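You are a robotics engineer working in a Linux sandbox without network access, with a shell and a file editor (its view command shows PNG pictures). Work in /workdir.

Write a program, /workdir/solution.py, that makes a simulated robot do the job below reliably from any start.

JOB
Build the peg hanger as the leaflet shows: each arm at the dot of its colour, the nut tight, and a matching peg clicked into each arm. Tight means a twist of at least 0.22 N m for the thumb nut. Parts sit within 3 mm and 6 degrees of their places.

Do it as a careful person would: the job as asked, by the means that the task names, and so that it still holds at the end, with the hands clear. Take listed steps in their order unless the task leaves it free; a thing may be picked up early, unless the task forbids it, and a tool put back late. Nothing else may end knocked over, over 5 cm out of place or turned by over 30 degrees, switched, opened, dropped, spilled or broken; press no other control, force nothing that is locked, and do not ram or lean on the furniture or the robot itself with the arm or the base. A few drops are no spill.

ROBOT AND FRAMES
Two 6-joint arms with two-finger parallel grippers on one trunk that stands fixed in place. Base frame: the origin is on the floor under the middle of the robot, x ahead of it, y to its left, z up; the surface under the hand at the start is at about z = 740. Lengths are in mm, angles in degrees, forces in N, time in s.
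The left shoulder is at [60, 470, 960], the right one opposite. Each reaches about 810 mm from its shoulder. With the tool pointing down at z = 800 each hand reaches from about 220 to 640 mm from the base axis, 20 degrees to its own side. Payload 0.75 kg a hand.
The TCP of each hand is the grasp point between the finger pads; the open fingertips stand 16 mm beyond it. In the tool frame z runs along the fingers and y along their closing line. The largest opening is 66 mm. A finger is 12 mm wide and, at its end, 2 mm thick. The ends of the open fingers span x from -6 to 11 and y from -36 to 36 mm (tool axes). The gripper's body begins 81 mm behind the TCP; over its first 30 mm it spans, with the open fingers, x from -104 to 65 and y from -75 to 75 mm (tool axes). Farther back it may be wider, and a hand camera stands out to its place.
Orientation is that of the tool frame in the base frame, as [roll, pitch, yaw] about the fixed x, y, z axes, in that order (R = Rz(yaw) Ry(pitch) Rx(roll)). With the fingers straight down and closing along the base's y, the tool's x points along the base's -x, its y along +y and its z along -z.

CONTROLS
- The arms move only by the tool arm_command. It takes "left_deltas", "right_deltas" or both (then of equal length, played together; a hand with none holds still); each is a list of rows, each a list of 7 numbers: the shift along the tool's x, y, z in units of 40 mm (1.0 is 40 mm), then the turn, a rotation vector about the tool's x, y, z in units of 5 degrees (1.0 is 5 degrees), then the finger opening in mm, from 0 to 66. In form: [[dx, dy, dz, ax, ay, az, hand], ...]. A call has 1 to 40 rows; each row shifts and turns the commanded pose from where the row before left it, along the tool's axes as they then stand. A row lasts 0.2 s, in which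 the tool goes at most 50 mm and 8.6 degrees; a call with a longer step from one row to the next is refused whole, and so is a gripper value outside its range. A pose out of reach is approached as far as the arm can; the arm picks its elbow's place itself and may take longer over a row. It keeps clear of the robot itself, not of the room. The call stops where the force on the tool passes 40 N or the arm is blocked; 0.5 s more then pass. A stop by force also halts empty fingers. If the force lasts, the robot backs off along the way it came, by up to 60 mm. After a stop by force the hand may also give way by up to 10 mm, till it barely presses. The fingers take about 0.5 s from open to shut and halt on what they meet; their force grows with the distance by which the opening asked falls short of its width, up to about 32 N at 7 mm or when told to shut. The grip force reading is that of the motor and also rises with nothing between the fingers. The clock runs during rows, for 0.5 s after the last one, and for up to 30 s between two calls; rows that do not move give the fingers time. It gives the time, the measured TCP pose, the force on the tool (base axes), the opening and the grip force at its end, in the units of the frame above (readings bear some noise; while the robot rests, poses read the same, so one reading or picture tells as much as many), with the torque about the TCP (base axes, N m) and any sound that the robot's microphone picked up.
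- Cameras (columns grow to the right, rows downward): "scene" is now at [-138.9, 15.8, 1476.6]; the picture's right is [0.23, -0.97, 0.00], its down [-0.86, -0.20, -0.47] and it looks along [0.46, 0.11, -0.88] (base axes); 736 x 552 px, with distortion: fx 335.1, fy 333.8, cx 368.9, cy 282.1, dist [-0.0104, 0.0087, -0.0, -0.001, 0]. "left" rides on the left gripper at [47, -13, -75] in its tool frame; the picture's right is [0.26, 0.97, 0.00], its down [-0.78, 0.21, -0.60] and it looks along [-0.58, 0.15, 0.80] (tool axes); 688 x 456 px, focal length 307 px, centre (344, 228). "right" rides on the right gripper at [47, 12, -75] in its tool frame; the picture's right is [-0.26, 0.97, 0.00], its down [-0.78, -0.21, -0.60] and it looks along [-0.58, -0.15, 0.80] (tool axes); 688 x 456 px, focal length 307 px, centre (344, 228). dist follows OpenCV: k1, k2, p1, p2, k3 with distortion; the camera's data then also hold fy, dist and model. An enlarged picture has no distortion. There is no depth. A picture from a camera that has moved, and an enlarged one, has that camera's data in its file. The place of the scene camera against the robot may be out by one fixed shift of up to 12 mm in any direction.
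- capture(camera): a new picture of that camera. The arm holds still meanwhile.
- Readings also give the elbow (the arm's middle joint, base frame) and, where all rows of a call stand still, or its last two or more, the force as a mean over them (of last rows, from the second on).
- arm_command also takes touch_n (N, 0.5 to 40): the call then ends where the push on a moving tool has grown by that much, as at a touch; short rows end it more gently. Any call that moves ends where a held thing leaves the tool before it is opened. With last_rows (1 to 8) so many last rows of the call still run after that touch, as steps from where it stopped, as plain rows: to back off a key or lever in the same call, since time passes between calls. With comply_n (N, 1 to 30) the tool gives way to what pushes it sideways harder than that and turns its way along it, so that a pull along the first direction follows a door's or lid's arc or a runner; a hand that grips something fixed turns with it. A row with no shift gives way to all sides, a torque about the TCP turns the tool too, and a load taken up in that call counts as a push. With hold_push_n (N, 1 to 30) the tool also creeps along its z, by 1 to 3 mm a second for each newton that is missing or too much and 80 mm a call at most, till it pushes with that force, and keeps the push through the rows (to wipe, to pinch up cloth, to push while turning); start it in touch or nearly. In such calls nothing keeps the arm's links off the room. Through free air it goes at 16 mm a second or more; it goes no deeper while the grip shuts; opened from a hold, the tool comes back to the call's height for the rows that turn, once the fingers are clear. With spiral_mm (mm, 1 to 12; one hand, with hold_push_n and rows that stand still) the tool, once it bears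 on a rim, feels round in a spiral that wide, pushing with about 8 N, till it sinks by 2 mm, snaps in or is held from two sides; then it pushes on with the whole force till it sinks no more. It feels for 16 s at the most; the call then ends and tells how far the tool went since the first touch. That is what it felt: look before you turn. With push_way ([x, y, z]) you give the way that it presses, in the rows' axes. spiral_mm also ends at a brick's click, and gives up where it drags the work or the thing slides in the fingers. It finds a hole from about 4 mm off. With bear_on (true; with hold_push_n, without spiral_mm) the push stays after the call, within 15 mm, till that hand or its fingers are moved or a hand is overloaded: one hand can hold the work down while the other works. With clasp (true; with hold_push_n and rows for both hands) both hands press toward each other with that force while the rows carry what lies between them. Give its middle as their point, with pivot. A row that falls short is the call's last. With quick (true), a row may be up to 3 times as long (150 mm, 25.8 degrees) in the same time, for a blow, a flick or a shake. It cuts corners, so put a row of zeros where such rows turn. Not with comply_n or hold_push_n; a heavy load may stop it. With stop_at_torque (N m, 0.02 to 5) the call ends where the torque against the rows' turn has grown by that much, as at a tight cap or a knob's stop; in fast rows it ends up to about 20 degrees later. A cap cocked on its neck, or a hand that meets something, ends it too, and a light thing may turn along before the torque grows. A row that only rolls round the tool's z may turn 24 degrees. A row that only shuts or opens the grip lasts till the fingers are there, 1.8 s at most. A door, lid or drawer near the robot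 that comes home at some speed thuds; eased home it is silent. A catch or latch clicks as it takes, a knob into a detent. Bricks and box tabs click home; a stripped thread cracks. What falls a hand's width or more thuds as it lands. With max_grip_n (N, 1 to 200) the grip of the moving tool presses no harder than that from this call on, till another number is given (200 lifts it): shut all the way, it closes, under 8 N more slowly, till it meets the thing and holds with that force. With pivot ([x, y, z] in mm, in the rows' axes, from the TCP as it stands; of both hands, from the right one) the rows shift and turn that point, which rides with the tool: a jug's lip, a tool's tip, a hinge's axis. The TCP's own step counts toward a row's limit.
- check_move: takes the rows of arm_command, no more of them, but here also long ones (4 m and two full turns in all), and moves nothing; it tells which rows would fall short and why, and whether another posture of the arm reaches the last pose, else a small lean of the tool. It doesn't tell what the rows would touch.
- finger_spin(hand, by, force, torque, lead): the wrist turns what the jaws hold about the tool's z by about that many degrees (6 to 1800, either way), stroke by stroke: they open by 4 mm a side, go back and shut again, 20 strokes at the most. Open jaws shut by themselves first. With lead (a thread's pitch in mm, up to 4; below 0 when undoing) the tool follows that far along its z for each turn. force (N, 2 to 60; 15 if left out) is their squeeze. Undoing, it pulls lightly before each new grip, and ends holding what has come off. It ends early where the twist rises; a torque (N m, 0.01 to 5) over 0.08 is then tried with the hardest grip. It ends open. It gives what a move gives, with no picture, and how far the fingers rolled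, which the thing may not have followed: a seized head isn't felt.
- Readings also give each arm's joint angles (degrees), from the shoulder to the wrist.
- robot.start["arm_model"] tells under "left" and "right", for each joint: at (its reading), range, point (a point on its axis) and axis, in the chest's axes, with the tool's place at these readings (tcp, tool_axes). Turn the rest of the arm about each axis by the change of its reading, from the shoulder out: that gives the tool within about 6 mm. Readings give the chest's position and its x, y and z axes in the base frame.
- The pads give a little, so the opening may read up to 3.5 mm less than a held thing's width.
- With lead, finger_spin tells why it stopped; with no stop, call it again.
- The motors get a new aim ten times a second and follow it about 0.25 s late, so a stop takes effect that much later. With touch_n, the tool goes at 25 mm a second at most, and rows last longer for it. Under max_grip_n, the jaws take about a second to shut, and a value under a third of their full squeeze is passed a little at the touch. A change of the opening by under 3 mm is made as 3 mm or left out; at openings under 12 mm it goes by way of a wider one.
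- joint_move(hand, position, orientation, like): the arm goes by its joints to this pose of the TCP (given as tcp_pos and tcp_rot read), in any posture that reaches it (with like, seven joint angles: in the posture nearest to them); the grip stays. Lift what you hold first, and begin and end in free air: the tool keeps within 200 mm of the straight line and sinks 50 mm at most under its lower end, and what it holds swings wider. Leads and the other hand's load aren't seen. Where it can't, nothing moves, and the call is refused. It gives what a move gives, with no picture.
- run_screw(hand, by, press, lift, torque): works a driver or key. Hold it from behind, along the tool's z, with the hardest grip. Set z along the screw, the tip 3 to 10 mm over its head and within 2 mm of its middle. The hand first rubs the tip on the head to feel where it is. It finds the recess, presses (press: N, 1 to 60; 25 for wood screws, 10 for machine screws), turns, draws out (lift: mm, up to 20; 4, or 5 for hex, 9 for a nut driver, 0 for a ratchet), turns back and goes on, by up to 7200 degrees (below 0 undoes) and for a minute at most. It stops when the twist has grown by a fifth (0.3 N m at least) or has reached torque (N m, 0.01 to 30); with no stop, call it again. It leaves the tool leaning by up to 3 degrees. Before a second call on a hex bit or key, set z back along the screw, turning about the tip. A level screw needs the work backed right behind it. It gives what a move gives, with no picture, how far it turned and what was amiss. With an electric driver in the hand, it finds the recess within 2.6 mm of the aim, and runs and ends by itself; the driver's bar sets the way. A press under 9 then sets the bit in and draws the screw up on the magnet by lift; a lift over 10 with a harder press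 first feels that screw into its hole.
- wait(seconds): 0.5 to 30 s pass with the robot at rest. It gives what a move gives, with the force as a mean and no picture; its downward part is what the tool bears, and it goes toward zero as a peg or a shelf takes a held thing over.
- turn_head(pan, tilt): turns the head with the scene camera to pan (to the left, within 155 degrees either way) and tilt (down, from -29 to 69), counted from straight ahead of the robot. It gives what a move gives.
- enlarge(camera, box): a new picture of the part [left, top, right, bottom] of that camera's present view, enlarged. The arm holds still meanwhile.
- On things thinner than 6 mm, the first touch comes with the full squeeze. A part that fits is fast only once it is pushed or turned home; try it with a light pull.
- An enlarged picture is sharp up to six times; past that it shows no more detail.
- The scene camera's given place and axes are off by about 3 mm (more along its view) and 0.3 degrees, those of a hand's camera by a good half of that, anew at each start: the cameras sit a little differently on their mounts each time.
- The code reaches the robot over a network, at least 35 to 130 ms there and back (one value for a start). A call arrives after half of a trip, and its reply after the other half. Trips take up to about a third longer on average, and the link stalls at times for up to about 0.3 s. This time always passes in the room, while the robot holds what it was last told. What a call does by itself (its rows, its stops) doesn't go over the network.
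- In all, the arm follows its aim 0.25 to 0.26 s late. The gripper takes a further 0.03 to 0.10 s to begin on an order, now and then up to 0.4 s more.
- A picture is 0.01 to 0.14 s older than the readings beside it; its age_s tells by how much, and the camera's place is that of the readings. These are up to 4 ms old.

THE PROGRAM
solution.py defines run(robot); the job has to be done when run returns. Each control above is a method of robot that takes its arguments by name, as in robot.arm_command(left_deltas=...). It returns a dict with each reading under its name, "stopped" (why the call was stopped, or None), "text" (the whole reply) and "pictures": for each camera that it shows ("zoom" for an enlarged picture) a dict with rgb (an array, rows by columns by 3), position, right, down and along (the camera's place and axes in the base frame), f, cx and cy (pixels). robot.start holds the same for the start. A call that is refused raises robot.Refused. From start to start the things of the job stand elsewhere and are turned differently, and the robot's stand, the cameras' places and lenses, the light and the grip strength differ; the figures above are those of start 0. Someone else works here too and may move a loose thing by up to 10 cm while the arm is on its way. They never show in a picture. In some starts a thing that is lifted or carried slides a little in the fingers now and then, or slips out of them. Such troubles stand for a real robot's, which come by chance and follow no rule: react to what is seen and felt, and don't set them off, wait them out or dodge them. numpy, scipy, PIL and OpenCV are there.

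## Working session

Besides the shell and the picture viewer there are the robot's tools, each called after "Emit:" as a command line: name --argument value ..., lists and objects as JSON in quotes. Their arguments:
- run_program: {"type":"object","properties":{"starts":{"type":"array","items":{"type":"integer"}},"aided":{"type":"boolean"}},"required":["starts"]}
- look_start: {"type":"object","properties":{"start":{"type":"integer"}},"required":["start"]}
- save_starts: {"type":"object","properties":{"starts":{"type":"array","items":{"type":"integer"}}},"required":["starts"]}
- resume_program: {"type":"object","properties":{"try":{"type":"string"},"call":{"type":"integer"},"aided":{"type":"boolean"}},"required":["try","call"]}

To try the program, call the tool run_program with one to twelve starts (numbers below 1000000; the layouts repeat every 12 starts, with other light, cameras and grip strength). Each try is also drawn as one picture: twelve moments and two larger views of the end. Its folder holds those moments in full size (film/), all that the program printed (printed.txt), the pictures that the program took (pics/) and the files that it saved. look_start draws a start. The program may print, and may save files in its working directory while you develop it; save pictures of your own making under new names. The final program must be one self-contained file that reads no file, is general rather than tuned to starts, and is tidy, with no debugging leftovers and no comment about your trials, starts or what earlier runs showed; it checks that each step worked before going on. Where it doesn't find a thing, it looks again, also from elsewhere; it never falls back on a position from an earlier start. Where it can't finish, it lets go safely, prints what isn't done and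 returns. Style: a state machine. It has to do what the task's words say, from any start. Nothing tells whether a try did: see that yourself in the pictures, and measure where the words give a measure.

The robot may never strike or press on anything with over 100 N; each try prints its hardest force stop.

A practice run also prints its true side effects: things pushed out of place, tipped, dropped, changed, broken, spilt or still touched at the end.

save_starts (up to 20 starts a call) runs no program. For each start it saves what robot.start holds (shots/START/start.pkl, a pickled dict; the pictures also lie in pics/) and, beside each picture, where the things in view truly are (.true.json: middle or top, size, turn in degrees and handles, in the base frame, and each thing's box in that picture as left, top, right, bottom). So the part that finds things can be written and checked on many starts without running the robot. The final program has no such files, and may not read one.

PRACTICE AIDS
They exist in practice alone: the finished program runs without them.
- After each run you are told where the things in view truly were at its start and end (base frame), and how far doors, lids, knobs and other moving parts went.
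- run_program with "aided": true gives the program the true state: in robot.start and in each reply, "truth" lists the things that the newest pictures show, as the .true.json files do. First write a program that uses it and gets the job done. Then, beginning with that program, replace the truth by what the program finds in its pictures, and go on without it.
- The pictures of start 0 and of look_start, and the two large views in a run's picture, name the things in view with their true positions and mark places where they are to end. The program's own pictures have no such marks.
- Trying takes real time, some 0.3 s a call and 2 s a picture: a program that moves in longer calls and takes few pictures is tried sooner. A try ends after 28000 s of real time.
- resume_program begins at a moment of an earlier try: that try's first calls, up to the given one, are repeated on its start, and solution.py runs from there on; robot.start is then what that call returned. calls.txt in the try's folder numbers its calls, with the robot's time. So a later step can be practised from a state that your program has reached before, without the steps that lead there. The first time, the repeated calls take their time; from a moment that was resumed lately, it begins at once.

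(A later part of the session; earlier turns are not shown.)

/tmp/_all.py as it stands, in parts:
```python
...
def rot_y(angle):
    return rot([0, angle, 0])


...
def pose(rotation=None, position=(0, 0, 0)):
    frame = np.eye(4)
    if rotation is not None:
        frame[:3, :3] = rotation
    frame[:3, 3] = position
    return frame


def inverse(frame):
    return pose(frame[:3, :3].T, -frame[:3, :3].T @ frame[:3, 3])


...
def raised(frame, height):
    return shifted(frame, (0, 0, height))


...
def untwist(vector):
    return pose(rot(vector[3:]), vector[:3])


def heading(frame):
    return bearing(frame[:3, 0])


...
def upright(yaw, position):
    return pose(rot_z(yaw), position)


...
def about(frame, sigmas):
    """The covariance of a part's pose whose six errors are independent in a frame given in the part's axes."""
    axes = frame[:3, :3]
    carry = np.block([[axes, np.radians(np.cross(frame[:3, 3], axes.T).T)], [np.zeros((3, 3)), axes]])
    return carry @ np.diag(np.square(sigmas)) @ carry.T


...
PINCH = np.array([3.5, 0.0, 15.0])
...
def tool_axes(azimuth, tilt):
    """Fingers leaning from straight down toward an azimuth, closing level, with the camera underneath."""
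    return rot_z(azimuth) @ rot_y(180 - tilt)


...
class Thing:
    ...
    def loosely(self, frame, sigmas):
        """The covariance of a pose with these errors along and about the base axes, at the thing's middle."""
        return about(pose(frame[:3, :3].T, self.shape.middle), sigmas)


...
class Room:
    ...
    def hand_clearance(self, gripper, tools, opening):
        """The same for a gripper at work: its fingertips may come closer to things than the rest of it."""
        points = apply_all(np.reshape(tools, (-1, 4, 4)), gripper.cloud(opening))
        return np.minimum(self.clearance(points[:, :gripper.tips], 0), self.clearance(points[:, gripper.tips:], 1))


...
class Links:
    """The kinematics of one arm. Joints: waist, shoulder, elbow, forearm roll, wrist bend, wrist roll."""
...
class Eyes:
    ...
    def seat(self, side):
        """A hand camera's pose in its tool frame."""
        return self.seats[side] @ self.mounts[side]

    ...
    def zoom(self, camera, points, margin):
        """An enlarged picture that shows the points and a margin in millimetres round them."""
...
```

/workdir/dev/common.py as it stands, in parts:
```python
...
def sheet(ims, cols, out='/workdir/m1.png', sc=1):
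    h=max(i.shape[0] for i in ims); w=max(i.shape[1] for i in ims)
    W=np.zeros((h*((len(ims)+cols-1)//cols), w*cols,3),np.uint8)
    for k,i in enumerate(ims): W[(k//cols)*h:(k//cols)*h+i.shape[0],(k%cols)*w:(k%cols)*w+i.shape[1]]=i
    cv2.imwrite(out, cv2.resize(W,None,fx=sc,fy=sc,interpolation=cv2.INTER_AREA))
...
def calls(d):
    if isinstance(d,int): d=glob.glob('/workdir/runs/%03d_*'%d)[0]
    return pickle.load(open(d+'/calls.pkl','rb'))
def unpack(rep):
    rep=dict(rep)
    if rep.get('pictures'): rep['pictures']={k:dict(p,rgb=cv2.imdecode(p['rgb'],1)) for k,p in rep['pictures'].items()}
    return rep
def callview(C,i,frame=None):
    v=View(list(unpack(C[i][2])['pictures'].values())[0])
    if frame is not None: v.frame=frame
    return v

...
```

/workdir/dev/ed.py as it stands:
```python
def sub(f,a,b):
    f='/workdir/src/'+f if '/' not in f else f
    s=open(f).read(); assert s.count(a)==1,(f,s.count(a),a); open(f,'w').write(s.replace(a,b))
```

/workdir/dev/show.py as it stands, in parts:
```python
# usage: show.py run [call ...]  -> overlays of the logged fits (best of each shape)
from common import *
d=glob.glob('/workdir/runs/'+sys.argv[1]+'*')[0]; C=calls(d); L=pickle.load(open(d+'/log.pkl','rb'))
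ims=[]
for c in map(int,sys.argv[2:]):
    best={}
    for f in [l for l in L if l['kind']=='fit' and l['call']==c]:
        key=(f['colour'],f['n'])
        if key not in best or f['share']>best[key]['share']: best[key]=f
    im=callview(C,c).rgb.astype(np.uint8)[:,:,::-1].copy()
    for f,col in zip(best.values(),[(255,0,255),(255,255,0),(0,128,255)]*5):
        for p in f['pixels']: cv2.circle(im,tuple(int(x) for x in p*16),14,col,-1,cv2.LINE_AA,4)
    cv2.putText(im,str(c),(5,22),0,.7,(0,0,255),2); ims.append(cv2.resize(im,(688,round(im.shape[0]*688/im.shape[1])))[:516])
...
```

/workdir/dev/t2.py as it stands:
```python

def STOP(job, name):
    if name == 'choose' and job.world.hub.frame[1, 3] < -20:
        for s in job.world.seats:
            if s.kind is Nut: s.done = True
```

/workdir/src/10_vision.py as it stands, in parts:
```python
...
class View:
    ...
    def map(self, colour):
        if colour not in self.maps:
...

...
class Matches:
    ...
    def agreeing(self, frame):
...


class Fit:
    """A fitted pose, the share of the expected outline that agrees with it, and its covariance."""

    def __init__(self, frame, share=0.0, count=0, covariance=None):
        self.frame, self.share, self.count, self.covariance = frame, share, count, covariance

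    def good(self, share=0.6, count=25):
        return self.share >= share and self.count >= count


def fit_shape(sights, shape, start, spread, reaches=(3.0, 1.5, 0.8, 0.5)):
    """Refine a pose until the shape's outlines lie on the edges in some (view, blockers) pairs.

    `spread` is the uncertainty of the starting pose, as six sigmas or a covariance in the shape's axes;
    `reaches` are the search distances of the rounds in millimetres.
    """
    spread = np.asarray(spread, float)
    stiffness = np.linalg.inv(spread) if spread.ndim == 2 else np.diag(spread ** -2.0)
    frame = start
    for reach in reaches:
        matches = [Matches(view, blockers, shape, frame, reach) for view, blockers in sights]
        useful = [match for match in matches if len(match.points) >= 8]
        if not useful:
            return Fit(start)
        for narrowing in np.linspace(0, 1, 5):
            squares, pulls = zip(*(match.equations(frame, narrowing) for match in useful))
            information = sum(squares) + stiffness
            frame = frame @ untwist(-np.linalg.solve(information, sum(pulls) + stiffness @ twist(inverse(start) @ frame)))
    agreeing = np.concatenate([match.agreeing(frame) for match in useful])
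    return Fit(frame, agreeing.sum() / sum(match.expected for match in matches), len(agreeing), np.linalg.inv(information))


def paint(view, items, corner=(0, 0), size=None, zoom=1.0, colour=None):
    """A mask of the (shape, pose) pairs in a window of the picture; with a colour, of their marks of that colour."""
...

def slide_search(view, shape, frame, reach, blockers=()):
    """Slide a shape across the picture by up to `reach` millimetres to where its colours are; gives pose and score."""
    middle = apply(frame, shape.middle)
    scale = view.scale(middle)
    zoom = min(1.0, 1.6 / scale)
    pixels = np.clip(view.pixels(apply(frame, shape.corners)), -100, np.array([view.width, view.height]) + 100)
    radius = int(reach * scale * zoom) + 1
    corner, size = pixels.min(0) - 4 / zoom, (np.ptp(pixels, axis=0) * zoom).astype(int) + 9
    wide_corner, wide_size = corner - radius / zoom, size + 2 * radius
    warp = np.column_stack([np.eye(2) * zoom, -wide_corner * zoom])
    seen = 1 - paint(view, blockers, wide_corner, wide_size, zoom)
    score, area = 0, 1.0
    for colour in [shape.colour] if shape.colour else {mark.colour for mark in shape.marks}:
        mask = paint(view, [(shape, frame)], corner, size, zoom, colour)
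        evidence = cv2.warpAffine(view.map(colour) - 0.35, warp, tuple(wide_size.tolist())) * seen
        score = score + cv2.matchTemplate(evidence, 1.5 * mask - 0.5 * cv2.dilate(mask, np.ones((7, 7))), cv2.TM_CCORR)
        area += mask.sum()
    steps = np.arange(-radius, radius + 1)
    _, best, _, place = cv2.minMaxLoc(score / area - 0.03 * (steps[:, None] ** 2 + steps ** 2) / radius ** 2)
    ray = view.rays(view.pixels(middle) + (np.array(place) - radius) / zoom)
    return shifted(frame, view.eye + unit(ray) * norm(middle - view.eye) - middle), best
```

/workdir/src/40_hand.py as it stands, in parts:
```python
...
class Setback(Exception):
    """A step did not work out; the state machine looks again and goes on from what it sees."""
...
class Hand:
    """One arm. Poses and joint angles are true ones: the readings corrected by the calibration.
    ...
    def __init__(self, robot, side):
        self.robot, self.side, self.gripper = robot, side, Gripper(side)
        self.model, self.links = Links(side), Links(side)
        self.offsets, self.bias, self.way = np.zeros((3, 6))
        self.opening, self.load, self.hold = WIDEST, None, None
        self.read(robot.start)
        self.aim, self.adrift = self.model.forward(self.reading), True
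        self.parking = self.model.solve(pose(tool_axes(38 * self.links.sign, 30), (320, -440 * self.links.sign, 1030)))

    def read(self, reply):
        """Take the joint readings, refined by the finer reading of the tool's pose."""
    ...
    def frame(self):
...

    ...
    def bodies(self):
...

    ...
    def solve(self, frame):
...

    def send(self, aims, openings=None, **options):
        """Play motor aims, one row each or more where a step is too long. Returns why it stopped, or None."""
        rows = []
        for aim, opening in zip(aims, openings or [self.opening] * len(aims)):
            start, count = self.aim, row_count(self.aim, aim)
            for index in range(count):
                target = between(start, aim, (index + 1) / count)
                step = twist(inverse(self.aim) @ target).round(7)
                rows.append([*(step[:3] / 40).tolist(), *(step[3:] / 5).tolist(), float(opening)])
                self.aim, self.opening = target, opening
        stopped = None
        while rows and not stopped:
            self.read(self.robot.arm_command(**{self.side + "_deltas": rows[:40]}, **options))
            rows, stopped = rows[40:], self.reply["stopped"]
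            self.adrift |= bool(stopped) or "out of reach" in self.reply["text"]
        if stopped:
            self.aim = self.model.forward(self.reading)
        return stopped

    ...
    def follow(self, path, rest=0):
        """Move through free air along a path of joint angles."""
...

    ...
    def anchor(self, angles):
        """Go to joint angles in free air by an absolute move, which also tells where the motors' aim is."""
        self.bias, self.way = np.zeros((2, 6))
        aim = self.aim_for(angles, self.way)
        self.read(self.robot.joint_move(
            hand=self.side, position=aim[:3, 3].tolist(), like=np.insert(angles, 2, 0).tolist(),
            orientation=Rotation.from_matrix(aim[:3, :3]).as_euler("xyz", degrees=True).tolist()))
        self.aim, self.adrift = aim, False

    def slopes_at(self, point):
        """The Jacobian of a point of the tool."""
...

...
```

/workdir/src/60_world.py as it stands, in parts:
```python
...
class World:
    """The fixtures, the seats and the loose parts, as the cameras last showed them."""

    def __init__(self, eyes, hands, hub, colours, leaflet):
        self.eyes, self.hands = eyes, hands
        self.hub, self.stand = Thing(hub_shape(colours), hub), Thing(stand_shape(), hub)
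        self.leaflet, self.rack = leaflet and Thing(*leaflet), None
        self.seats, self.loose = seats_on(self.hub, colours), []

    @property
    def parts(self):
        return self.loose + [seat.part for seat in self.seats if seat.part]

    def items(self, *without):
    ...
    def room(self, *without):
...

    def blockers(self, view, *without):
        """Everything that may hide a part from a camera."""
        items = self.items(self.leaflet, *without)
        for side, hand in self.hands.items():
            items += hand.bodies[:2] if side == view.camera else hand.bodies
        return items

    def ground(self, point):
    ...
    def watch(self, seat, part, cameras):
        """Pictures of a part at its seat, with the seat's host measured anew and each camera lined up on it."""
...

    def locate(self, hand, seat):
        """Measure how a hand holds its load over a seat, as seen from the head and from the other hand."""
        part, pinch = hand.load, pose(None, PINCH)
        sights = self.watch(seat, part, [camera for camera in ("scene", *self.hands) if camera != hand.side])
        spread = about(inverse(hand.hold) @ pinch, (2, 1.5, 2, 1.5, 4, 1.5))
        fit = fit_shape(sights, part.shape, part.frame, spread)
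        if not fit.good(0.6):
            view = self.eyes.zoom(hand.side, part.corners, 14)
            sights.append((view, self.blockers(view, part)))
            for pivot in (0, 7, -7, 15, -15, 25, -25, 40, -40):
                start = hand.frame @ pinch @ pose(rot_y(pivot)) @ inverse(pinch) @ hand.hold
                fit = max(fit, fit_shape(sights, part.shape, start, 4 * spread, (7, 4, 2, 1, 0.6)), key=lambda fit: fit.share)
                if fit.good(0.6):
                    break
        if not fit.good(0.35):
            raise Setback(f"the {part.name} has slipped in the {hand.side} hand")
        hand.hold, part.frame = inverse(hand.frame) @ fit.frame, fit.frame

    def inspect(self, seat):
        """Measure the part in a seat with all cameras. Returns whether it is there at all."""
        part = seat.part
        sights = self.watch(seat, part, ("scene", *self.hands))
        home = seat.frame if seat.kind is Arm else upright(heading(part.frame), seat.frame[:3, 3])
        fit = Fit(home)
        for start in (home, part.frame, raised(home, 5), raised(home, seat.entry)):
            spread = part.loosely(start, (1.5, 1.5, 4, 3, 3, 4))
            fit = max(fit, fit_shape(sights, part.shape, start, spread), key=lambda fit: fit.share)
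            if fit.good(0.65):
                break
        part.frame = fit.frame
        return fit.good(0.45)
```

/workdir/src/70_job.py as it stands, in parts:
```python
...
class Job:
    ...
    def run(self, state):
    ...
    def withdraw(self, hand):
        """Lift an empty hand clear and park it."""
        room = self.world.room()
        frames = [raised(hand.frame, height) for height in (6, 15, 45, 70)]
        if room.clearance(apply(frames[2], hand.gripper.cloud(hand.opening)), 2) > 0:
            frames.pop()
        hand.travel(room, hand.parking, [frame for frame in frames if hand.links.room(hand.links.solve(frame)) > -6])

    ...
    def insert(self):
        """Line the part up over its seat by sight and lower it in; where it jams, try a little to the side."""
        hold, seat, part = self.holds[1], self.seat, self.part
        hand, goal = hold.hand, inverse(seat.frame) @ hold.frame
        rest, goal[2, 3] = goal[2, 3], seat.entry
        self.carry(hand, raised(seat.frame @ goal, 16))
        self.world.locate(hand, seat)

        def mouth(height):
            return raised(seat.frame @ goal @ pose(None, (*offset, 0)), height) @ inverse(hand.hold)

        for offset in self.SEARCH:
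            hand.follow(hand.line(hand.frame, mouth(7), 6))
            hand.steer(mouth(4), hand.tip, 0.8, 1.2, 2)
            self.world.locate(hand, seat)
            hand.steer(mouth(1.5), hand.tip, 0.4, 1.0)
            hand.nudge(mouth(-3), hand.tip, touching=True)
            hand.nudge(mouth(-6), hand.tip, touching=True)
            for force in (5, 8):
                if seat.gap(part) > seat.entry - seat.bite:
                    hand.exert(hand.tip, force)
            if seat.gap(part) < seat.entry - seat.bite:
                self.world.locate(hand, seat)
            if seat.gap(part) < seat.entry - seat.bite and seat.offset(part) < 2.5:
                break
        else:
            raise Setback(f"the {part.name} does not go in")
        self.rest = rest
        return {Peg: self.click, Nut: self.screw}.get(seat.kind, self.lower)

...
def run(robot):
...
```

```bash
cd /workdir/dev; grep "fit . hub" ../runs/014_start0/printed.txt | cut -c1-120; python3 - <<'E'
from common import *
C=calls('/workdir/runs/014_start0')
sheet([callview(C,i).rgb.astype(np.uint8)[:456,:688,::-1] for i in (29,42,43,44)],2)
for i in (29,42,43,44): print(C[i][:2])
E
```

```text
[5 5s]    fit s hub 40 0.97 112 [ 0.8   0.08 -0.79 -0.26  0.16 -0.21]
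[7 8s]    fit l hub 40 0.99 114 [-0.87  0.98  0.76  0.55 -0.5  -0.76]
[9 11s]    fit l hub 40 0.99 113 [-2.02  0.29  1.21 -0.3  -0.13 -0.19]
[11 14s]    fit l hub 40 0.99 112 [-0.59  1.    0.78  0.09  0.03  0.08]
[13 18s]    fit l hub 40 0.99 113 [-0.11  0.06 -0.    0.01  0.05 -0.04]
[15 21s]    fit l hub 40 1.0 114 [-0.16  0.29  0.13  0.07 -0.02 -0.02]
[17 25s]    fit l hub 40 0.0 0 [0. 0. 0. 0. 0. 0.]
[19 28s]    fit r hub 40 0.98 112 [-1.8  -1.13  2.58 -3.66  0.83  0.02]
[21 30s]    fit r hub 40 1.0 113 [-0.39  0.16 -0.11 -0.29  0.42  0.25]
[23 34s]    fit r hub 40 0.99 115 [ 0.05 -0.47  0.19 -0.09  0.21  0.11]
[25 38s]    fit r hub 40 0.99 113 [-0.31 -0.04  0.03  0.05 -0.14  0.04]
[27 41s]    fit r hub 40 0.99 114 [-0.02 -0.    0.17  0.1  -0.07  0.15]
[29 45s]    fit r hub 40 0.0 0 [0. 0. 0. 0. 0. 0.]
[42 64s]    fit s hub 40 1.0 25 [-0.05  0.03  0.   -0.01 -0.   -0.07]
[43 64s]    fit r hub 40 0.0 0 [0. 0. 0. 0. 0. 0.]
('enlarge', {'camera': 'right', 'box': [474.8, 157.0, 589.4, 233.0]})
('enlarge', {'camera': 'scene', 'box': [288.0, 209.6, 410.7, 301.6]})
('enlarge', {'camera': 'right', 'box': [456.8, 172.2, 571.5, 248.2]})
('enlarge', {'camera': 'left', 'box': [219.4, 99.2, 457.7, 257.1]})
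```

View /workdir/m1.png

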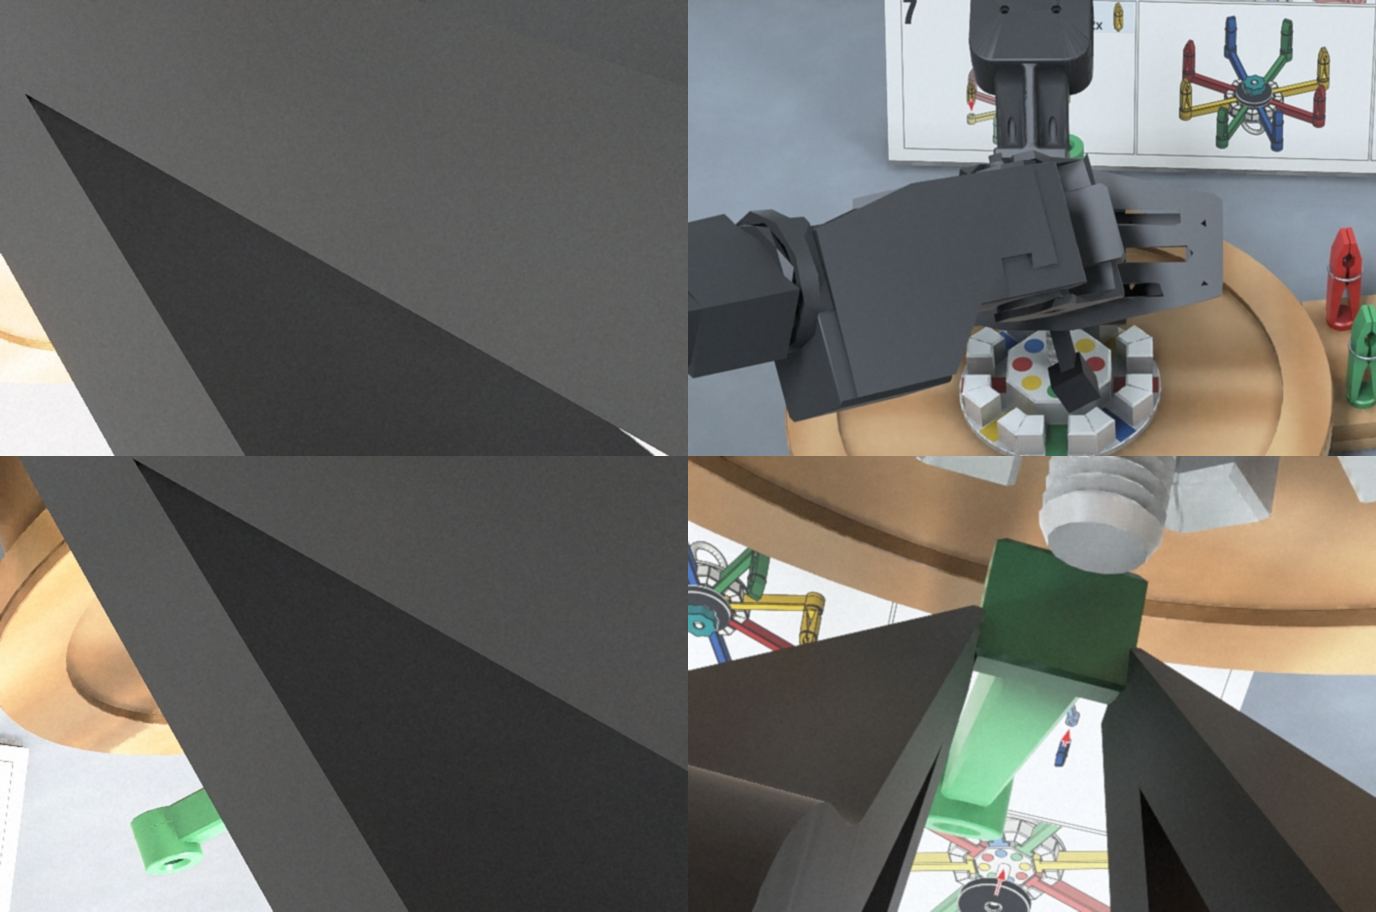

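```bash
cd /workdir/dev; python3 - <<'E'
from ed import sub
sub('40_hand.py','pose(tool_axes(38 * self.links.sign, 30), (320, -440 * self.links.sign, 1030))','pose(tool_axes(55 * self.links.sign, 54), (400, -400 * self.links.sign, 1020))')
sub('10_vision.py','''    """A fitted pose, the share of the expected outline that agrees with it, and its covariance."""

    def __init__(self, frame, share=0.0, count=0, covariance=None):
        self.frame, self.share, self.count, self.covariance = frame, share, count, covariance
''','''    """A fitted pose, its covariance, and how much of the expected outline agrees with it."""

    def __init__(self, frame, covariance, agreeing=(), expected=0.0):
        self.frame, self.covariance, self.agreeing, self.expected = frame, covariance, agreeing, expected
        self.share, self.count = np.sum(agreeing) / max(expected, 1e-6), len(agreeing)
''')
sub('10_vision.py','''        if not useful:
            return Fit(start)
''','''        expected = sum(match.expected for match in matches)
        if not useful:
            return Fit(start, np.linalg.inv(stiffness), (), expected)
''')
sub('10_vision.py','''    agreeing = np.concatenate([match.agreeing(frame) for match in useful])
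    return Fit(frame, agreeing.sum() / sum(match.expected for match in matches), len(agreeing), np.linalg.inv(information))
''','''    return Fit(frame, np.linalg.inv(information), np.concatenate([match.agreeing(frame) for match in useful]), expected)
''')
sub('10_vision.py','''def slide_search(''','''class Evidence:
    """How much of a shape's silhouette has its colour in some pictures, leaving out what the hands cover."""

    def __init__(self, views, shape, hands):
        self.shape, self.layers = shape, []
        for view in views:
            size = (view.width // 4, view.height // 4)
            layer = cv2.resize(view.map(shape.colour) - 0.4, size, interpolation=cv2.INTER_AREA)
            self.layers.append((view, size, layer * (1 - paint(view, hands(view), size=size, zoom=0.25))))

    def __call__(self, frame):
        return sum((paint(view, [(self.shape, frame)], size=size, zoom=0.25) * layer).sum()
                   for view, size, layer in self.layers)


def slide_search(''')
s=open('../src/60_world.py').read()
a=s.index('    def locate(')
s=s[:a]+'''    def locate(self, hand, seat):
        """Measure a load over its seat: the hand's own camera tells how it is held, the others where it truly is."""
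        part, pinch = hand.load, hand.frame @ pose(None, PINCH)
        view = self.eyes.zoom(hand.side, part.corners, 14)
        own = [(view, self.blockers(view, part))]
        others = self.watch(seat, part, [camera for camera in ("scene", *self.hands) if camera != hand.side])

        def refine(start):
            axes = inverse(start) @ pinch
            first = fit_shape(own, part.shape, start, about(axes, (2, 0.8, 2, 1.2, 4, 1.2)))
            second = fit_shape(others, part.shape, first.frame, first.covariance + about(axes, (1.2, 1.2, 1.2, 0.7, 2, 0.7)))
            return Fit(second.frame, None, np.r_[first.agreeing, second.agreeing], first.expected + second.expected)

        fit = refine(part.frame)
        if not fit.good(0.62):
            evidence = Evidence([view for view, _ in own + others], part.shape, self.hand_bodies)
            starts = sorted((pinch @ slip @ inverse(pinch) @ part.frame for slip in self.SLIPS), key=evidence)
            fit = max([fit, *map(refine, starts[-3:])], key=lambda fit: fit.share * evidence(fit.frame))
        if not fit.good(0.35):
            raise Setback(f"the {part.name} has slipped in the {hand.side} hand")
        hand.hold, part.frame = inverse(hand.frame) @ fit.frame, fit.frame

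    def inspect(self, seat):
        """Measure the part in a seat with all cameras. Returns whether it is there at all."""
        part, fits = seat.part, []
        sights = self.watch(seat, part, ("scene", *self.hands))
        home = seat.frame if seat.kind is Arm else upright(heading(part.frame), seat.frame[:3, 3])
        for start in (home, part.frame, raised(home, 5), raised(home, seat.entry)):
            fits.append(fit_shape(sights, part.shape, start, part.loosely(start, (1.5, 1.5, 4, 3, 3, 4))))
            if fits[-1].good(0.65):
                break
        fit = max(fits, key=lambda fit: fit.share)
        part.frame = fit.frame
        return fit.good(0.45)
'''
open('../src/60_world.py','w').write(s)
sub('60_world.py','''    def blockers(self, view, *without):
        """Everything that may hide a part from a camera."""
        items = self.items(self.leaflet, *without)
        for side, hand in self.hands.items():
            items += hand.bodies[:2] if side == view.camera else hand.bodies
        return items
''','''    def hand_bodies(self, view):
        return [item for side, hand in self.hands.items() for item in hand.bodies[:2 if side == view.camera else None]]

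    def blockers(self, view, *without):
        """Everything that may hide a part from a camera."""
        return self.items(self.leaflet, *without) + self.hand_bodies(view)
''')
sub('60_world.py','''last showed them."""
''','''last showed them."""

    SLIPS = [pose(rot_y(pivot), (x, 0, z)) for pivot in (0, 6, -6, 12, -12, 20, -20, 30, -30, 42, -42)
             for x in (0, 4, -4, 9, -9) for z in (0, 4, -4, 9, -9)]
''')
sub('70_job.py','''        for offset in self.SEARCH:
            hand.follow(''','''        room = self.world.room()
        for offset in self.SEARCH:
            if room.hand_clearance(hand.gripper, mouth(rest - seat.entry), hand.width)[0] < -6:
                raise Setback(f"the {part.name} sits too askew in the {hand.side} hand")
            hand.follow(''')
E
python3 - <<'E'
from common import *
from replay import *
import subprocess; subprocess.run(['sh','mk.sh','trace.py','t2.py'])
H=Links('left'); print(H.solve(pose(tool_axes(-55,54),(400,400,1020))))
E
python3 show.py 014_start0 44 33; grep -c . ../runs/014_start3/printed.txt; grep -n "fit s+r\|located\|== take" ../runs/014_start3/printed.txt | head -20 | cut -c1-140
```

```text
[ -14.15  -14.26  129.52   61.61   59.25 -100.46]
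115
29:[31 44s] == take green arm 0 L(53,7 az-13 t0 b122) L(53,7 az-80 t0 b92) R(38,7 az100 t40 b63) R(38,7 az0 t40 b36)
45:[45 68s] == take green arm 0 R(38,7 az100 t40 b63) R(38,7 az0 t40 b36)
60:[58 84s]    fit s+r green 128 0.63 58 [ 0.6  -1.16 -0.82  0.02  0.05  0.44]
61:[58 84s]    located tip [ 0.67 -2.58 30.83] turn [0.24 0.12 0.46]
68:[64 88s]    fit s+r green 128 0.47 38 [-0.76 -0.7  -0.21 -1.42  0.27 -0.02]
69:[64 88s]    fit s+r green 128 0.47 39 [ 0.47 -0.71 -4.7  -1.26 -6.71 -0.06]
70:[64 88s]    fit s+r green 128 0.46 37 [-1.64 -0.69  4.59 -1.05  7.29  0.1 ]
71:[64 88s]    fit s+r green 128 0.24 19 [ 9.16 -0.97 -9.3   2.78 -5.64 -0.16]
72:[64 88s]    fit s+r green 128 0.31 35 [ 3.93 -0.28  5.45  0.83  5.2  -0.13]
73:[64 88s]    fit s+r green 128 0.0 0 [0. 0. 0. 0. 0. 0.]
74:[64 88s]    fit s+r green 128 0.0 0 [0. 0. 0. 0. 0. 0.]
75:[64 88s]    fit s+r green 128 0.0 0 [0. 0. 0. 0. 0. 0.]
76:[64 88s]    fit s+r green 128 0.1 10 [-5.73 -0.31  6.1   1.99 16.52 -0.16]
77:[64 88s]    located tip [-1.93 -1.   17.08] turn [-1.34  0.67 -0.02]
92:[78 99s]    fit s+r green 128 0.64 40 [ 0.34 -0.73  4.55  0.32  5.53  0.92]
93:[78 99s]    located tip [-0.65 -0.13 22.1 ] turn [0.61 5.46 0.24]
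104:[88 105s]    fit s+r green 128 0.22 9 [-1.26 -1.66 16.29  2.77 10.01  2.16]
105:[88 105s]    fit s+r green 128 0.24 15 [ 1.98  8.48 -7.03 -1.4  -7.1  -4.87]
106:[88 105s]    fit s+r green 128 0.3 19 [ 1.45 -1.02 -8.47 -4.81  0.05  0.66]
107:[88 105s]    fit s+r green 128 0.0 0 [0. 0. 0. 0. 0. 0.]
```

```bash
cd /workdir/dev; python3 show.py 014_start3 58 64 78 88
```

```text
(no output)
```

View /workdir/m1.png

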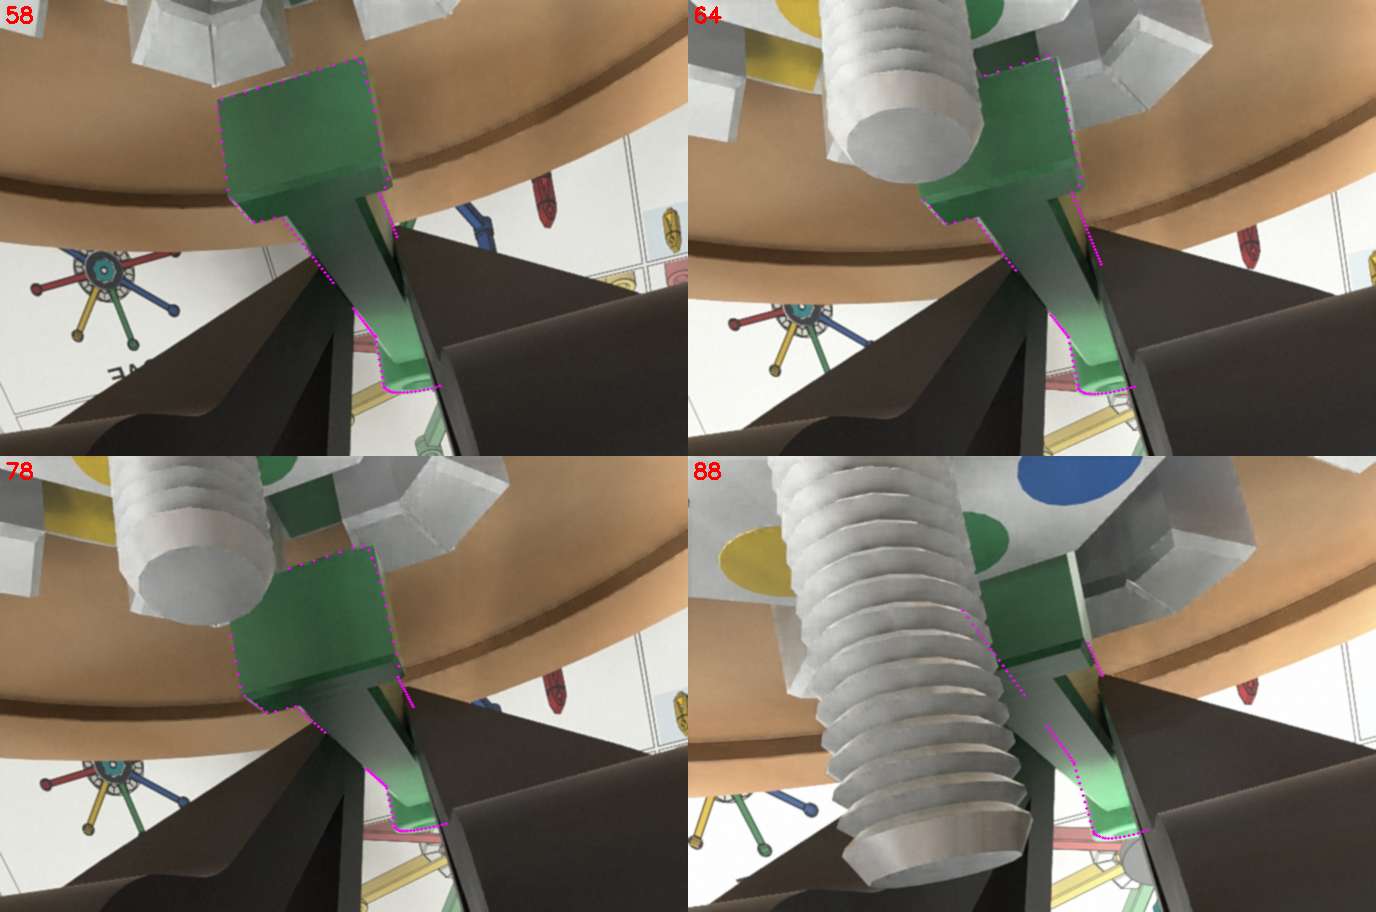

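Emit:
run_program --starts '[0,3]'

```text
start 0: the program ran to its end; ended at 54 s after 33 calls; force stops 0; side effects: none; picture: runs/015_start0/film.png
truly, at the start (base frame, mm): hanger arm middle [618.0, 296.0, 749.0], turned 5.0 degrees; hanger arm middle [444.0, 181.0, 749.0], turned 179.0 degrees; hanger arm middle [438.0, 443.0, 749.0], turned 150.0 degrees; hanger arm middle [603.0, 351.0, 749.0], turned -8.0 degrees; hanger arm middle [482.0, 236.0, 749.0], turned 18.0 degrees; hanger arm middle [600.0, 480.0, 749.0], turned 94.0 degrees; hanger arm middle [655.0, 192.0, 749.0], turned -72.0 degrees; hanger arm middle [460.0, 314.0, 749.0], turned -4.0 degrees; clamping disc middle [316.0, -251.0, 744.0], turned -135.0 degrees; swivel peg middle [579.0, -193.0, 785.0], turned -82.0 degrees; swivel peg middle [641.0, -233.0, 785.0], turned -82.0 degrees; swivel peg middle [566.0, -98.0, 785.0], turned -82.0 degrees; swivel peg middle [628.0, -138.0, 785.0], turned -82.0 degrees; swivel peg middle [622.0, -90.0, 785.0], turned -82.0 degrees; swivel peg middle [573.0, -145.0, 785.0], turned -82.0 degrees; swivel peg middle [635.0, -186.0, 785.0], turned -82.0 degrees
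truly, at the end (base frame, mm): hanger arm middle [618.0, 296.0, 749.0], turned 5.0 degrees; hanger arm middle [444.0, 181.0, 749.0], turned 179.0 degrees; hanger arm middle [438.0, 443.0, 749.0], turned 150.0 degrees; hanger arm middle [603.0, 351.0, 749.0], turned -8.0 degrees; hanger arm middle [482.0, 236.0, 749.0], turned 18.0 degrees; hanger arm middle [600.0, 480.0, 749.0], turned 94.0 degrees; hanger arm middle [596.0, 219.0, 749.0], turned -72.0 degrees; hanger arm middle [460.0, 314.0, 749.0], turned -4.0 degrees; clamping disc middle [316.0, -251.0, 744.0], turned -135.0 degrees; swivel peg middle [579.0, -193.0, 785.0], turned -82.0 degrees; swivel peg middle [641.0, -233.0, 785.0], turned -82.0 degrees; swivel peg middle [566.0, -98.0, 785.0], turned -82.0 degrees; swivel peg middle [628.0, -138.0, 785.0], turned -82.0 degrees; swivel peg middle [622.0, -90.0, 785.0], turned -82.0 degrees; swivel peg middle [573.0, -145.0, 785.0], turned -82.0 degrees; swivel peg middle [635.0, -186.0, 785.0], turned -82.0 degrees
 6s]    fit s hub 40 0.97 112 [ 0.86  0.07 -0.88 -0.26  0.18 -0.03]
[6 10s]    follow 9 [-1.5   0.68 -2.26  0.28  0.18 -0.22] bias [-0.06 -0.   -0.34 -0.01  0.02  0.18]
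[7 10s]    fit l hub 40 0.98 113 [-0.84  0.81  1.34  0.55 -0.47 -0.71]
[8 12s]    follow 7 [-2.31 -1.82  0.15 -0.27  0.23 -0.09] bias [-0.23  0.09 -0.04 -0.39  0.06  0.02]
[9 12s]    fit l hub 40 0.99 114 [-1.87  0.69  1.4  -0.28 -0.13 -0.25]
[10 16s]    follow 10 [-0.91  0.35 -1.64  0.06  0.31  0.27] bias [-0.07 -0.11 -0.03 -0.13 -0.21 -0.23]
[11 16s]    fit l hub 40 0.99 112 [-0.34  0.74  0.73  0.06  0.01  0.05]
[12 19s]    follow 13 [-0.36  1.37 -0.74  0.21 -0.08  0.08] bias [ 0.01  0.   -0.12  0.33  0.   -0.2 ]
[13 19s]    fit l hub 40 0.99 113 [-0.41 -0.22  0.32  0.02 -0.   -0.08]
[14 23s]    follow 10 [-1.    1.3  -1.59  0.23 -0.08  0.4 ] bias [-0.1   0.22 -0.65  0.1   0.66 -0.18]
[15 23s]    fit l hub 40 1.0 114 [-0.21  0.04  0.1   0.02  0.   -0.05]
[16 26s]    follow 8 [-1.4   0.82 -3.88  0.39  0.31  0.09] bias [ 0.   -0.04 -0.47  0.29  0.39  0.16]
[17 26s]    fit l hub 40 0.99 113 [ 0.1  -0.69 -0.1   0.13 -0.05 -0.03]
[18 29s]    follow 10 [-0.77  0.24 -0.97 -0.22 -0.12 -0.13] bias [-0.22 -0.03 -0.12  0.47  0.05 -0.48]
[19 29s]    fit r hub 40 0.98 112 [-1.75 -0.94  2.25 -3.68  0.8  -0.06]
[20 31s]    follow 6 [-0.16 -0.02  0.16 -0.25 -0.47 -0.03] bias [-0.17  0.2  -0.27  0.5   0.44 -0.15]
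[21 31s]    fit r hub 40 1.0 113 [ 0.34  0.08  0.21 -0.27  0.39  0.23]
[22 35s]    follow 10 [ 0.48 -1.38 -1.86 -0.03 -0.12 -0.  ] bias [ 0.12  0.   -0.41 -0.26  0.4   0.47]
[23 35s]    fit r hub 40 0.99 114 [-0.07 -0.19  0.52 -0.11  0.21  0.09]
[24 39s]    follow 13 [-0.21 -1.65 -1.79 -0.06  0.26 -0.07] bias [ 0.13  0.    0.   -0.25  0.    0.14]
[25 39s]    fit r hub 40 0.99 114 [ 0.   -0.03  0.09  0.04 -0.07  0.02]
[26 42s]    follow 10 [ 0.45 -0.45  0.86 -0.17  0.04  0.2 ] bias [ 0.09  0.07  0.08 -0.29 -0.1   0.59]
[27 42s]    fit r hub 40 0.99 114 [-0.24  0.09  0.31  0.06 -0.05  0.14]
[28 46s]    follow 14 [-1.02 -1.13 -3.66 -0.3   0.66  0.19] bias [ 0.12 -0.37 -0.03  0.6  -0.15 -0.13]
[29 46s]    fit r hub 40 0.99 114 [ 0.02 -0.13  0.02 -0.17 -0.01 -0.12]
[29 46s] == survey
[31 46s] == choose
[31 46s] == take green arm 0 L(3,12 az-71 t44 b52) L(3,12 az0 t43 b52)
[32 53s]    follow 10 [-2.04  1.36 -2.61  0.2  -0.02 -0.02] bias [ 0.    0.17 -0.43 -0.19  0.42  0.64]
[33 53s]    fit l green 128 0.0 0 [0. 0. 0. 0. 0. 0.]
Setback: the green arm is not where it was
[33 53s] == recover
real time 86

start 3: the program ran to its end; ended at 95 s after 70 calls; force stops 0; side effects: ph arm2 is still touched; picture: runs/015_start3/film.png
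truly, at the start (base frame, mm): hanger arm middle [583.0, 184.0, 749.0], turned -2.0 degrees; hanger arm middle [361.0, 14.0, 749.0], turned 28.0 degrees; hanger arm middle [269.0, 269.0, 749.0], turned -166.0 degrees; hanger arm middle [495.0, 293.0, 749.0], turned -5.0 degrees; hanger arm middle [459.0, 234.0, 749.0], turned 1.0 degrees; hanger arm middle [742.0, 320.0, 749.0], turned -141.0 degrees; hanger arm middle [522.0, 95.0, 749.0], turned -24.0 degrees; hanger arm middle [366.0, 127.0, 749.0], turned 8.0 degrees; clamping disc middle [371.0, -255.0, 744.0], turned 102.0 degrees; swivel peg middle [536.0, -281.0, 785.0], turned -89.0 degrees; swivel peg middle [593.0, -328.0, 785.0], turned -89.0 degrees; swivel peg middle [534.0, -185.0, 785.0], turned -89.0 degrees; swivel peg middle [591.0, -232.0, 785.0], turned -89.0 degrees; swivel peg middle [590.0, -184.0, 785.0], turned -89.0 degrees; swivel peg middle [535.0, -233.0, 785.0], turned -89.0 degrees; swivel peg middle [592.0, -280.0, 785.0], turned -89.0 degrees
truly, at the end (base frame, mm): hanger arm middle [583.0, 184.0, 749.0], turned -2.0 degrees; hanger arm middle [361.0, 14.0, 749.0], turned 28.0 degrees; hanger arm middle [594.0, -54.0, 836.0], turned -2.0 degrees; hanger arm middle [495.0, 293.0, 749.0], turned -5.0 degrees; hanger arm middle [459.0, 234.0, 749.0], turned 1.0 degrees; hanger arm middle [742.0, 320.0, 749.0], turned -141.0 degrees; hanger arm middle [522.0, 95.0, 749.0], turned -24.0 degrees; hanger arm middle [366.0, 127.0, 749.0], turned 8.0 degrees; clamping disc middle [371.0, -255.0, 744.0], turned 102.0 degrees; swivel peg middle [536.0, -281.0, 785.0], turned -89.0 degrees; swivel peg middle [593.0, -328.0, 785.0], turned -89.0 degrees; swivel peg middle [534.0,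 -185.0, 785.0], turned -89.0 degrees; swivel peg middle [591.0, -232.0, 785.0], turned -89.0 degrees; swivel peg middle [590.0, -184.0, 785.0], turned -89.0 degrees; swivel peg middle [535.0, -233.0, 785.0], turned -89.0 degrees; swivel peg middle [592.0, -280.0, 785.0], turned -89.0 degrees
  1.03 -1.03 -0.53  0.04 -0.29] way [ 1  1 -1 -1 -1  1] bias [ 0.05  0.21 -0.03 -0.42 -0.2   0.19] Fz 1.4
[58 88s]    nudge [ 0.39  0.61  0.15 -0.22 -0.1  -0.01] dq [ 0.04  0.04 -0.08 -0.14  0.15  0.22] way [ 1  1 -1 -1  1  1] bias [ 0.03  0.18  0.05 -0.33 -0.08  0.21] Fz 1.6
[60 88s]    fit s hub 40 0.99 82 [-0.02 -0.    0.   -0.01 -0.01  0.03]
[61 88s]    fit l hub 40 0.85 89 [ 0.4  -0.87 -0.58  0.15  0.07  0.02]
[61 88s]    fit r green 128 0.62 53 [ 1.14  0.22  0.99 -0.17  0.15  0.42]
[61 88s]    fit s+l green 128 0.8 134 [-0.63 -1.18  0.39  0.8  -0.28 -0.17]
[61 88s]    located tip [ 0.92 -0.34 19.55] turn [ 0.41 -0.22  0.21]
[62 90s]    nudge [-0.28  0.38  0.95  0.29 -0.18  0.04] dq [ 0.17  0.32 -0.03 -0.25  0.06  0.47] way [ 1  1 -1 -1  1  1] bias [-0.    0.47 -0.41 -0.19  0.28 -0.11] Fz 2.0
[63 91s]    nudge [-0.15 -0.54 -0.99  0.01  0.17  0.07] dq [-0.1   0.32 -0.38  0.33  0.32 -0.49] way [-1  1 -1  1  1 -1] bias [ 0.07  0.46 -0.5  -0.41  0.32  0.08] Fz 0.1
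[64 92s]    nudge [-0.24 -0.21  0.71 -0.13  0.15 -0.13] dq [ 0.08  0.13 -0.58  0.    0.62 -0.09] way [ 1  1 -1 -1  1  1] bias [ 0.06  0.36 -0.11 -0.57 -0.17  0.28] Fz 0.8
[65 92s]    nudge! [ 2.38  2.74  4.28  0.48 -0.56  0.1 ] dq [ 0.01  0.42 -0.41 -0.44 -0.88  0.49] way [ 1  1 -1 -1 -1  1] bias [ 0.06  0.36 -0.11 -0.57 -0.17  0.28] Fz 2.8
[66 93s]    nudge! [ 1.92  2.23  5.55  0.21 -0.46  0.08] dq [ 0.03  0.16 -0.01 -0.09  0.14 -0.  ] way [ 1  1 -1  1  1 -1] bias [ 0.06  0.36 -0.11 -0.57 -0.17  0.28] Fz 4.6
[67 94s]    exert 5 0 None [-1.89 -7.04 -5.36 -0.36  1.7  -2.15] [ 8.9 15.8  0.8] [ 0.35 -0.34  0.04] 
[69 94s]    fit s hub 40 1.0 70 [ 0.14 -1.01  0.    0.01 -0.01 -1.94]
[70 94s]    fit l hub 40 0.86 83 [-0.01 -1.28 -0.09  0.25 -0.02 -0.04]
[70 94s]    fit r green 128 0.18 10 [ 2.6   0.63 15.32  0.27  9.38  0.69]
[70 94s]    fit s+l green 128 0.26 40 [-3.17  0.37 -5.17  1.47 -2.31  0.24]
[70 94s]    fit r green 128 0.49 28 [ 0.57  1.36 -3.99  0.22 -3.98  0.33]
[70 94s]    fit s+l green 128 0.74 109 [-1.9  -0.75 -3.    0.93 -1.64 -0.68]
[70 94s]    fit r green 128 0.43 28 [-1.02  0.85 -3.19  0.03 -1.03 -0.21]
[70 94s]    fit s+l green 128 0.48 68 [-2.48 -1.25  3.28  0.83  1.18 -0.  ]
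[70 94s]    fit r green 128 0.27 17 [ 0.48  0.86 -0.36  2.06  0.44  0.57]
[70 94s]    fit s+l green 128 0.76 114 [-5.16 -0.94 -0.16 -0.02 -0.3  -0.5 ]
[70 94s]    located tip [ 9.07 -3.26  6.8 ] turn [ 0.69  1.38 -0.35]
Setback: the green arm sits too askew in the right hand
[70 94s] == recover
real time 166
```

```bash
cd /workdir/dev; cat > a4.py <<'E'
# usage: a4.py RUN side first last : aim-minus-reading and felt joint torques per call
from common import *
d=glob.glob('/workdir/runs/'+sys.argv[1]+'*')[0]; C=calls(d); side=sys.argv[2]; a,b=map(int,sys.argv[3:5])
class R: start=unpack(C[0][2])
H=Hand(R,side); aim=None; prev=None; paim=None
for i,(n,k,rep) in enumerate(C):
    if isinstance(rep,str) or i==0: continue
    if n=='joint_move' and k['hand']==side: aim=pose(Rotation.from_euler('xyz',k['orientation'],degrees=True).as_matrix(),k['position'])
    elif n=='arm_command' and side+'_deltas' in k:
        for r in k[side+'_deltas']: aim=aim@untwist(np.r_[np.array(r[:3])*40,np.array(r[3:6])*5])
    else: continue
    H.read(rep); q=H.model.solve(aim)
    if a<=i<=b:
        m=np.repeat([np.degrees(.001),1],3); felt=H.slopes_at(np.zeros(3)).T@(m*np.r_[H.force,H.moment])
        print(i,'daim',q-paim,'dq',H.reading-prev,'gap',q-H.reading,'felt',felt,'F',H.force)
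    prev=H.reading; paim=q
print(H.reading)
E
python3 a4.py 015_start3 right 55 67; sed -n '/def exert/,/def heard/p' ../src/40_hand.py | head -3; grep -n "== take" ../runs/015_start3/printed.txt
```

```text
56 daim [ 0.4   1.07 -1.53 -0.62  0.4   0.1 ] dq [ 0.16  1.21 -0.81 -0.67  0.21  0.48] gap [ 0.25 -0.21 -1.19 -0.55  0.12 -0.03] felt [-2.25  1.21  3.96  0.3   3.66  0.04] F [-13.  -14.6   1.3]
57 daim [ 0.1   0.71 -0.42 -0.55 -0.7   0.09] dq [ 0.15  1.03 -1.03 -0.53  0.04 -0.29] gap [ 0.2  -0.53 -0.58 -0.57 -0.62  0.34] felt [-2.19  1.28  3.96  0.33  3.71  0.05] F [-13.1 -14.5   1.4]
58 daim [ 0.01  0.   -0.   -0.05  0.72  0.24] dq [ 0.04  0.04 -0.08 -0.14  0.15  0.22] gap [ 0.18 -0.56 -0.5  -0.48 -0.06  0.36] felt [-1.77  0.66  3.25  0.24  3.04  0.03] F [-12.3 -13.5   1.6]
62 daim [ 0.14  0.61 -0.48 -0.12  0.42  0.14] dq [ 0.17  0.32 -0.03 -0.25  0.06  0.47] gap [ 0.15 -0.27 -0.96 -0.34  0.3   0.04] felt [-1.82  0.1   2.26  0.05  2.39  0.02] F [ -8.8 -10.7   2. ]
63 daim [-0.32  0.3  -0.46  0.41  0.36 -0.59] dq [-0.1   0.32 -0.38  0.33  0.32 -0.49] gap [-0.08 -0.29 -1.05 -0.26  0.34 -0.07] felt [-1.34  2.1   4.57  0.48  3.67 -0.03] F [-15.3 -15.1   0.1]
64 daim [ 0.37  0.03 -0.19 -0.46  0.13  0.41] dq [ 0.08  0.13 -0.58  0.    0.62 -0.09] gap [ 0.21 -0.39 -0.66 -0.72 -0.15  0.43] felt [-1.99  1.5   4.07  0.35  3.52  0.01] F [-14.  -15.4   0.8]
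65 daim [-0.01  0.51 -0.   -0.18 -0.84  0.29] dq [ 0.01  0.42 -0.41 -0.44 -0.88  0.49] gap [ 0.19 -0.3  -0.25 -0.47 -0.11  0.24] felt [ 0.3  -1.83 -1.2  -0.19 -0.26 -0.01] F [0.8 1.4 2.8]
66 daim [ 0.02  0.48 -0.41  0.31  0.64 -0.28] dq [ 0.03  0.16 -0.01 -0.09  0.14 -0.  ] gap [ 0.17  0.01 -0.65 -0.07  0.4  -0.04] felt [-1.85 -1.54  1.43 -0.18  2.35  0.02] F [ -9.7 -11.6   4.6]
67 daim [-2.4   0.36  0.81  1.27  3.91  0.18] dq [-0.4   0.46 -0.43  1.08  2.    0.49] gap [-1.83 -0.08  0.58  0.13  2.31 -0.35] felt [ 4.54 -3.03 -4.7   0.13 -3.96  0.2 ] F [ 8.9 15.8  0.8]
[ 47.    58.19  44.16 -35.13  57.96  61.1 ]
    def exert(self, point, force, torque=0.0, rows=2):
        """Shift the aim until a point of the tool pushes down with a force and twists clockwise with a torque."""
        metres = np.repeat([np.degrees(0.001), 1], 3)
29:[31 45s] == take green arm 0 L(53,7 az-87 t0 b122) L(53,7 az-80 t0 b92) R(38,7 az100 t40 b63) R(38,7 az0 t40 b37)
42:[42 70s] == take green arm 0 R(38,7 az100 t40 b63) R(38,7 az0 t40 b37)
```

```bash
cd /workdir/dev; python3 show.py 015_start3 60 61 68 70
```

```text
(no output)
```

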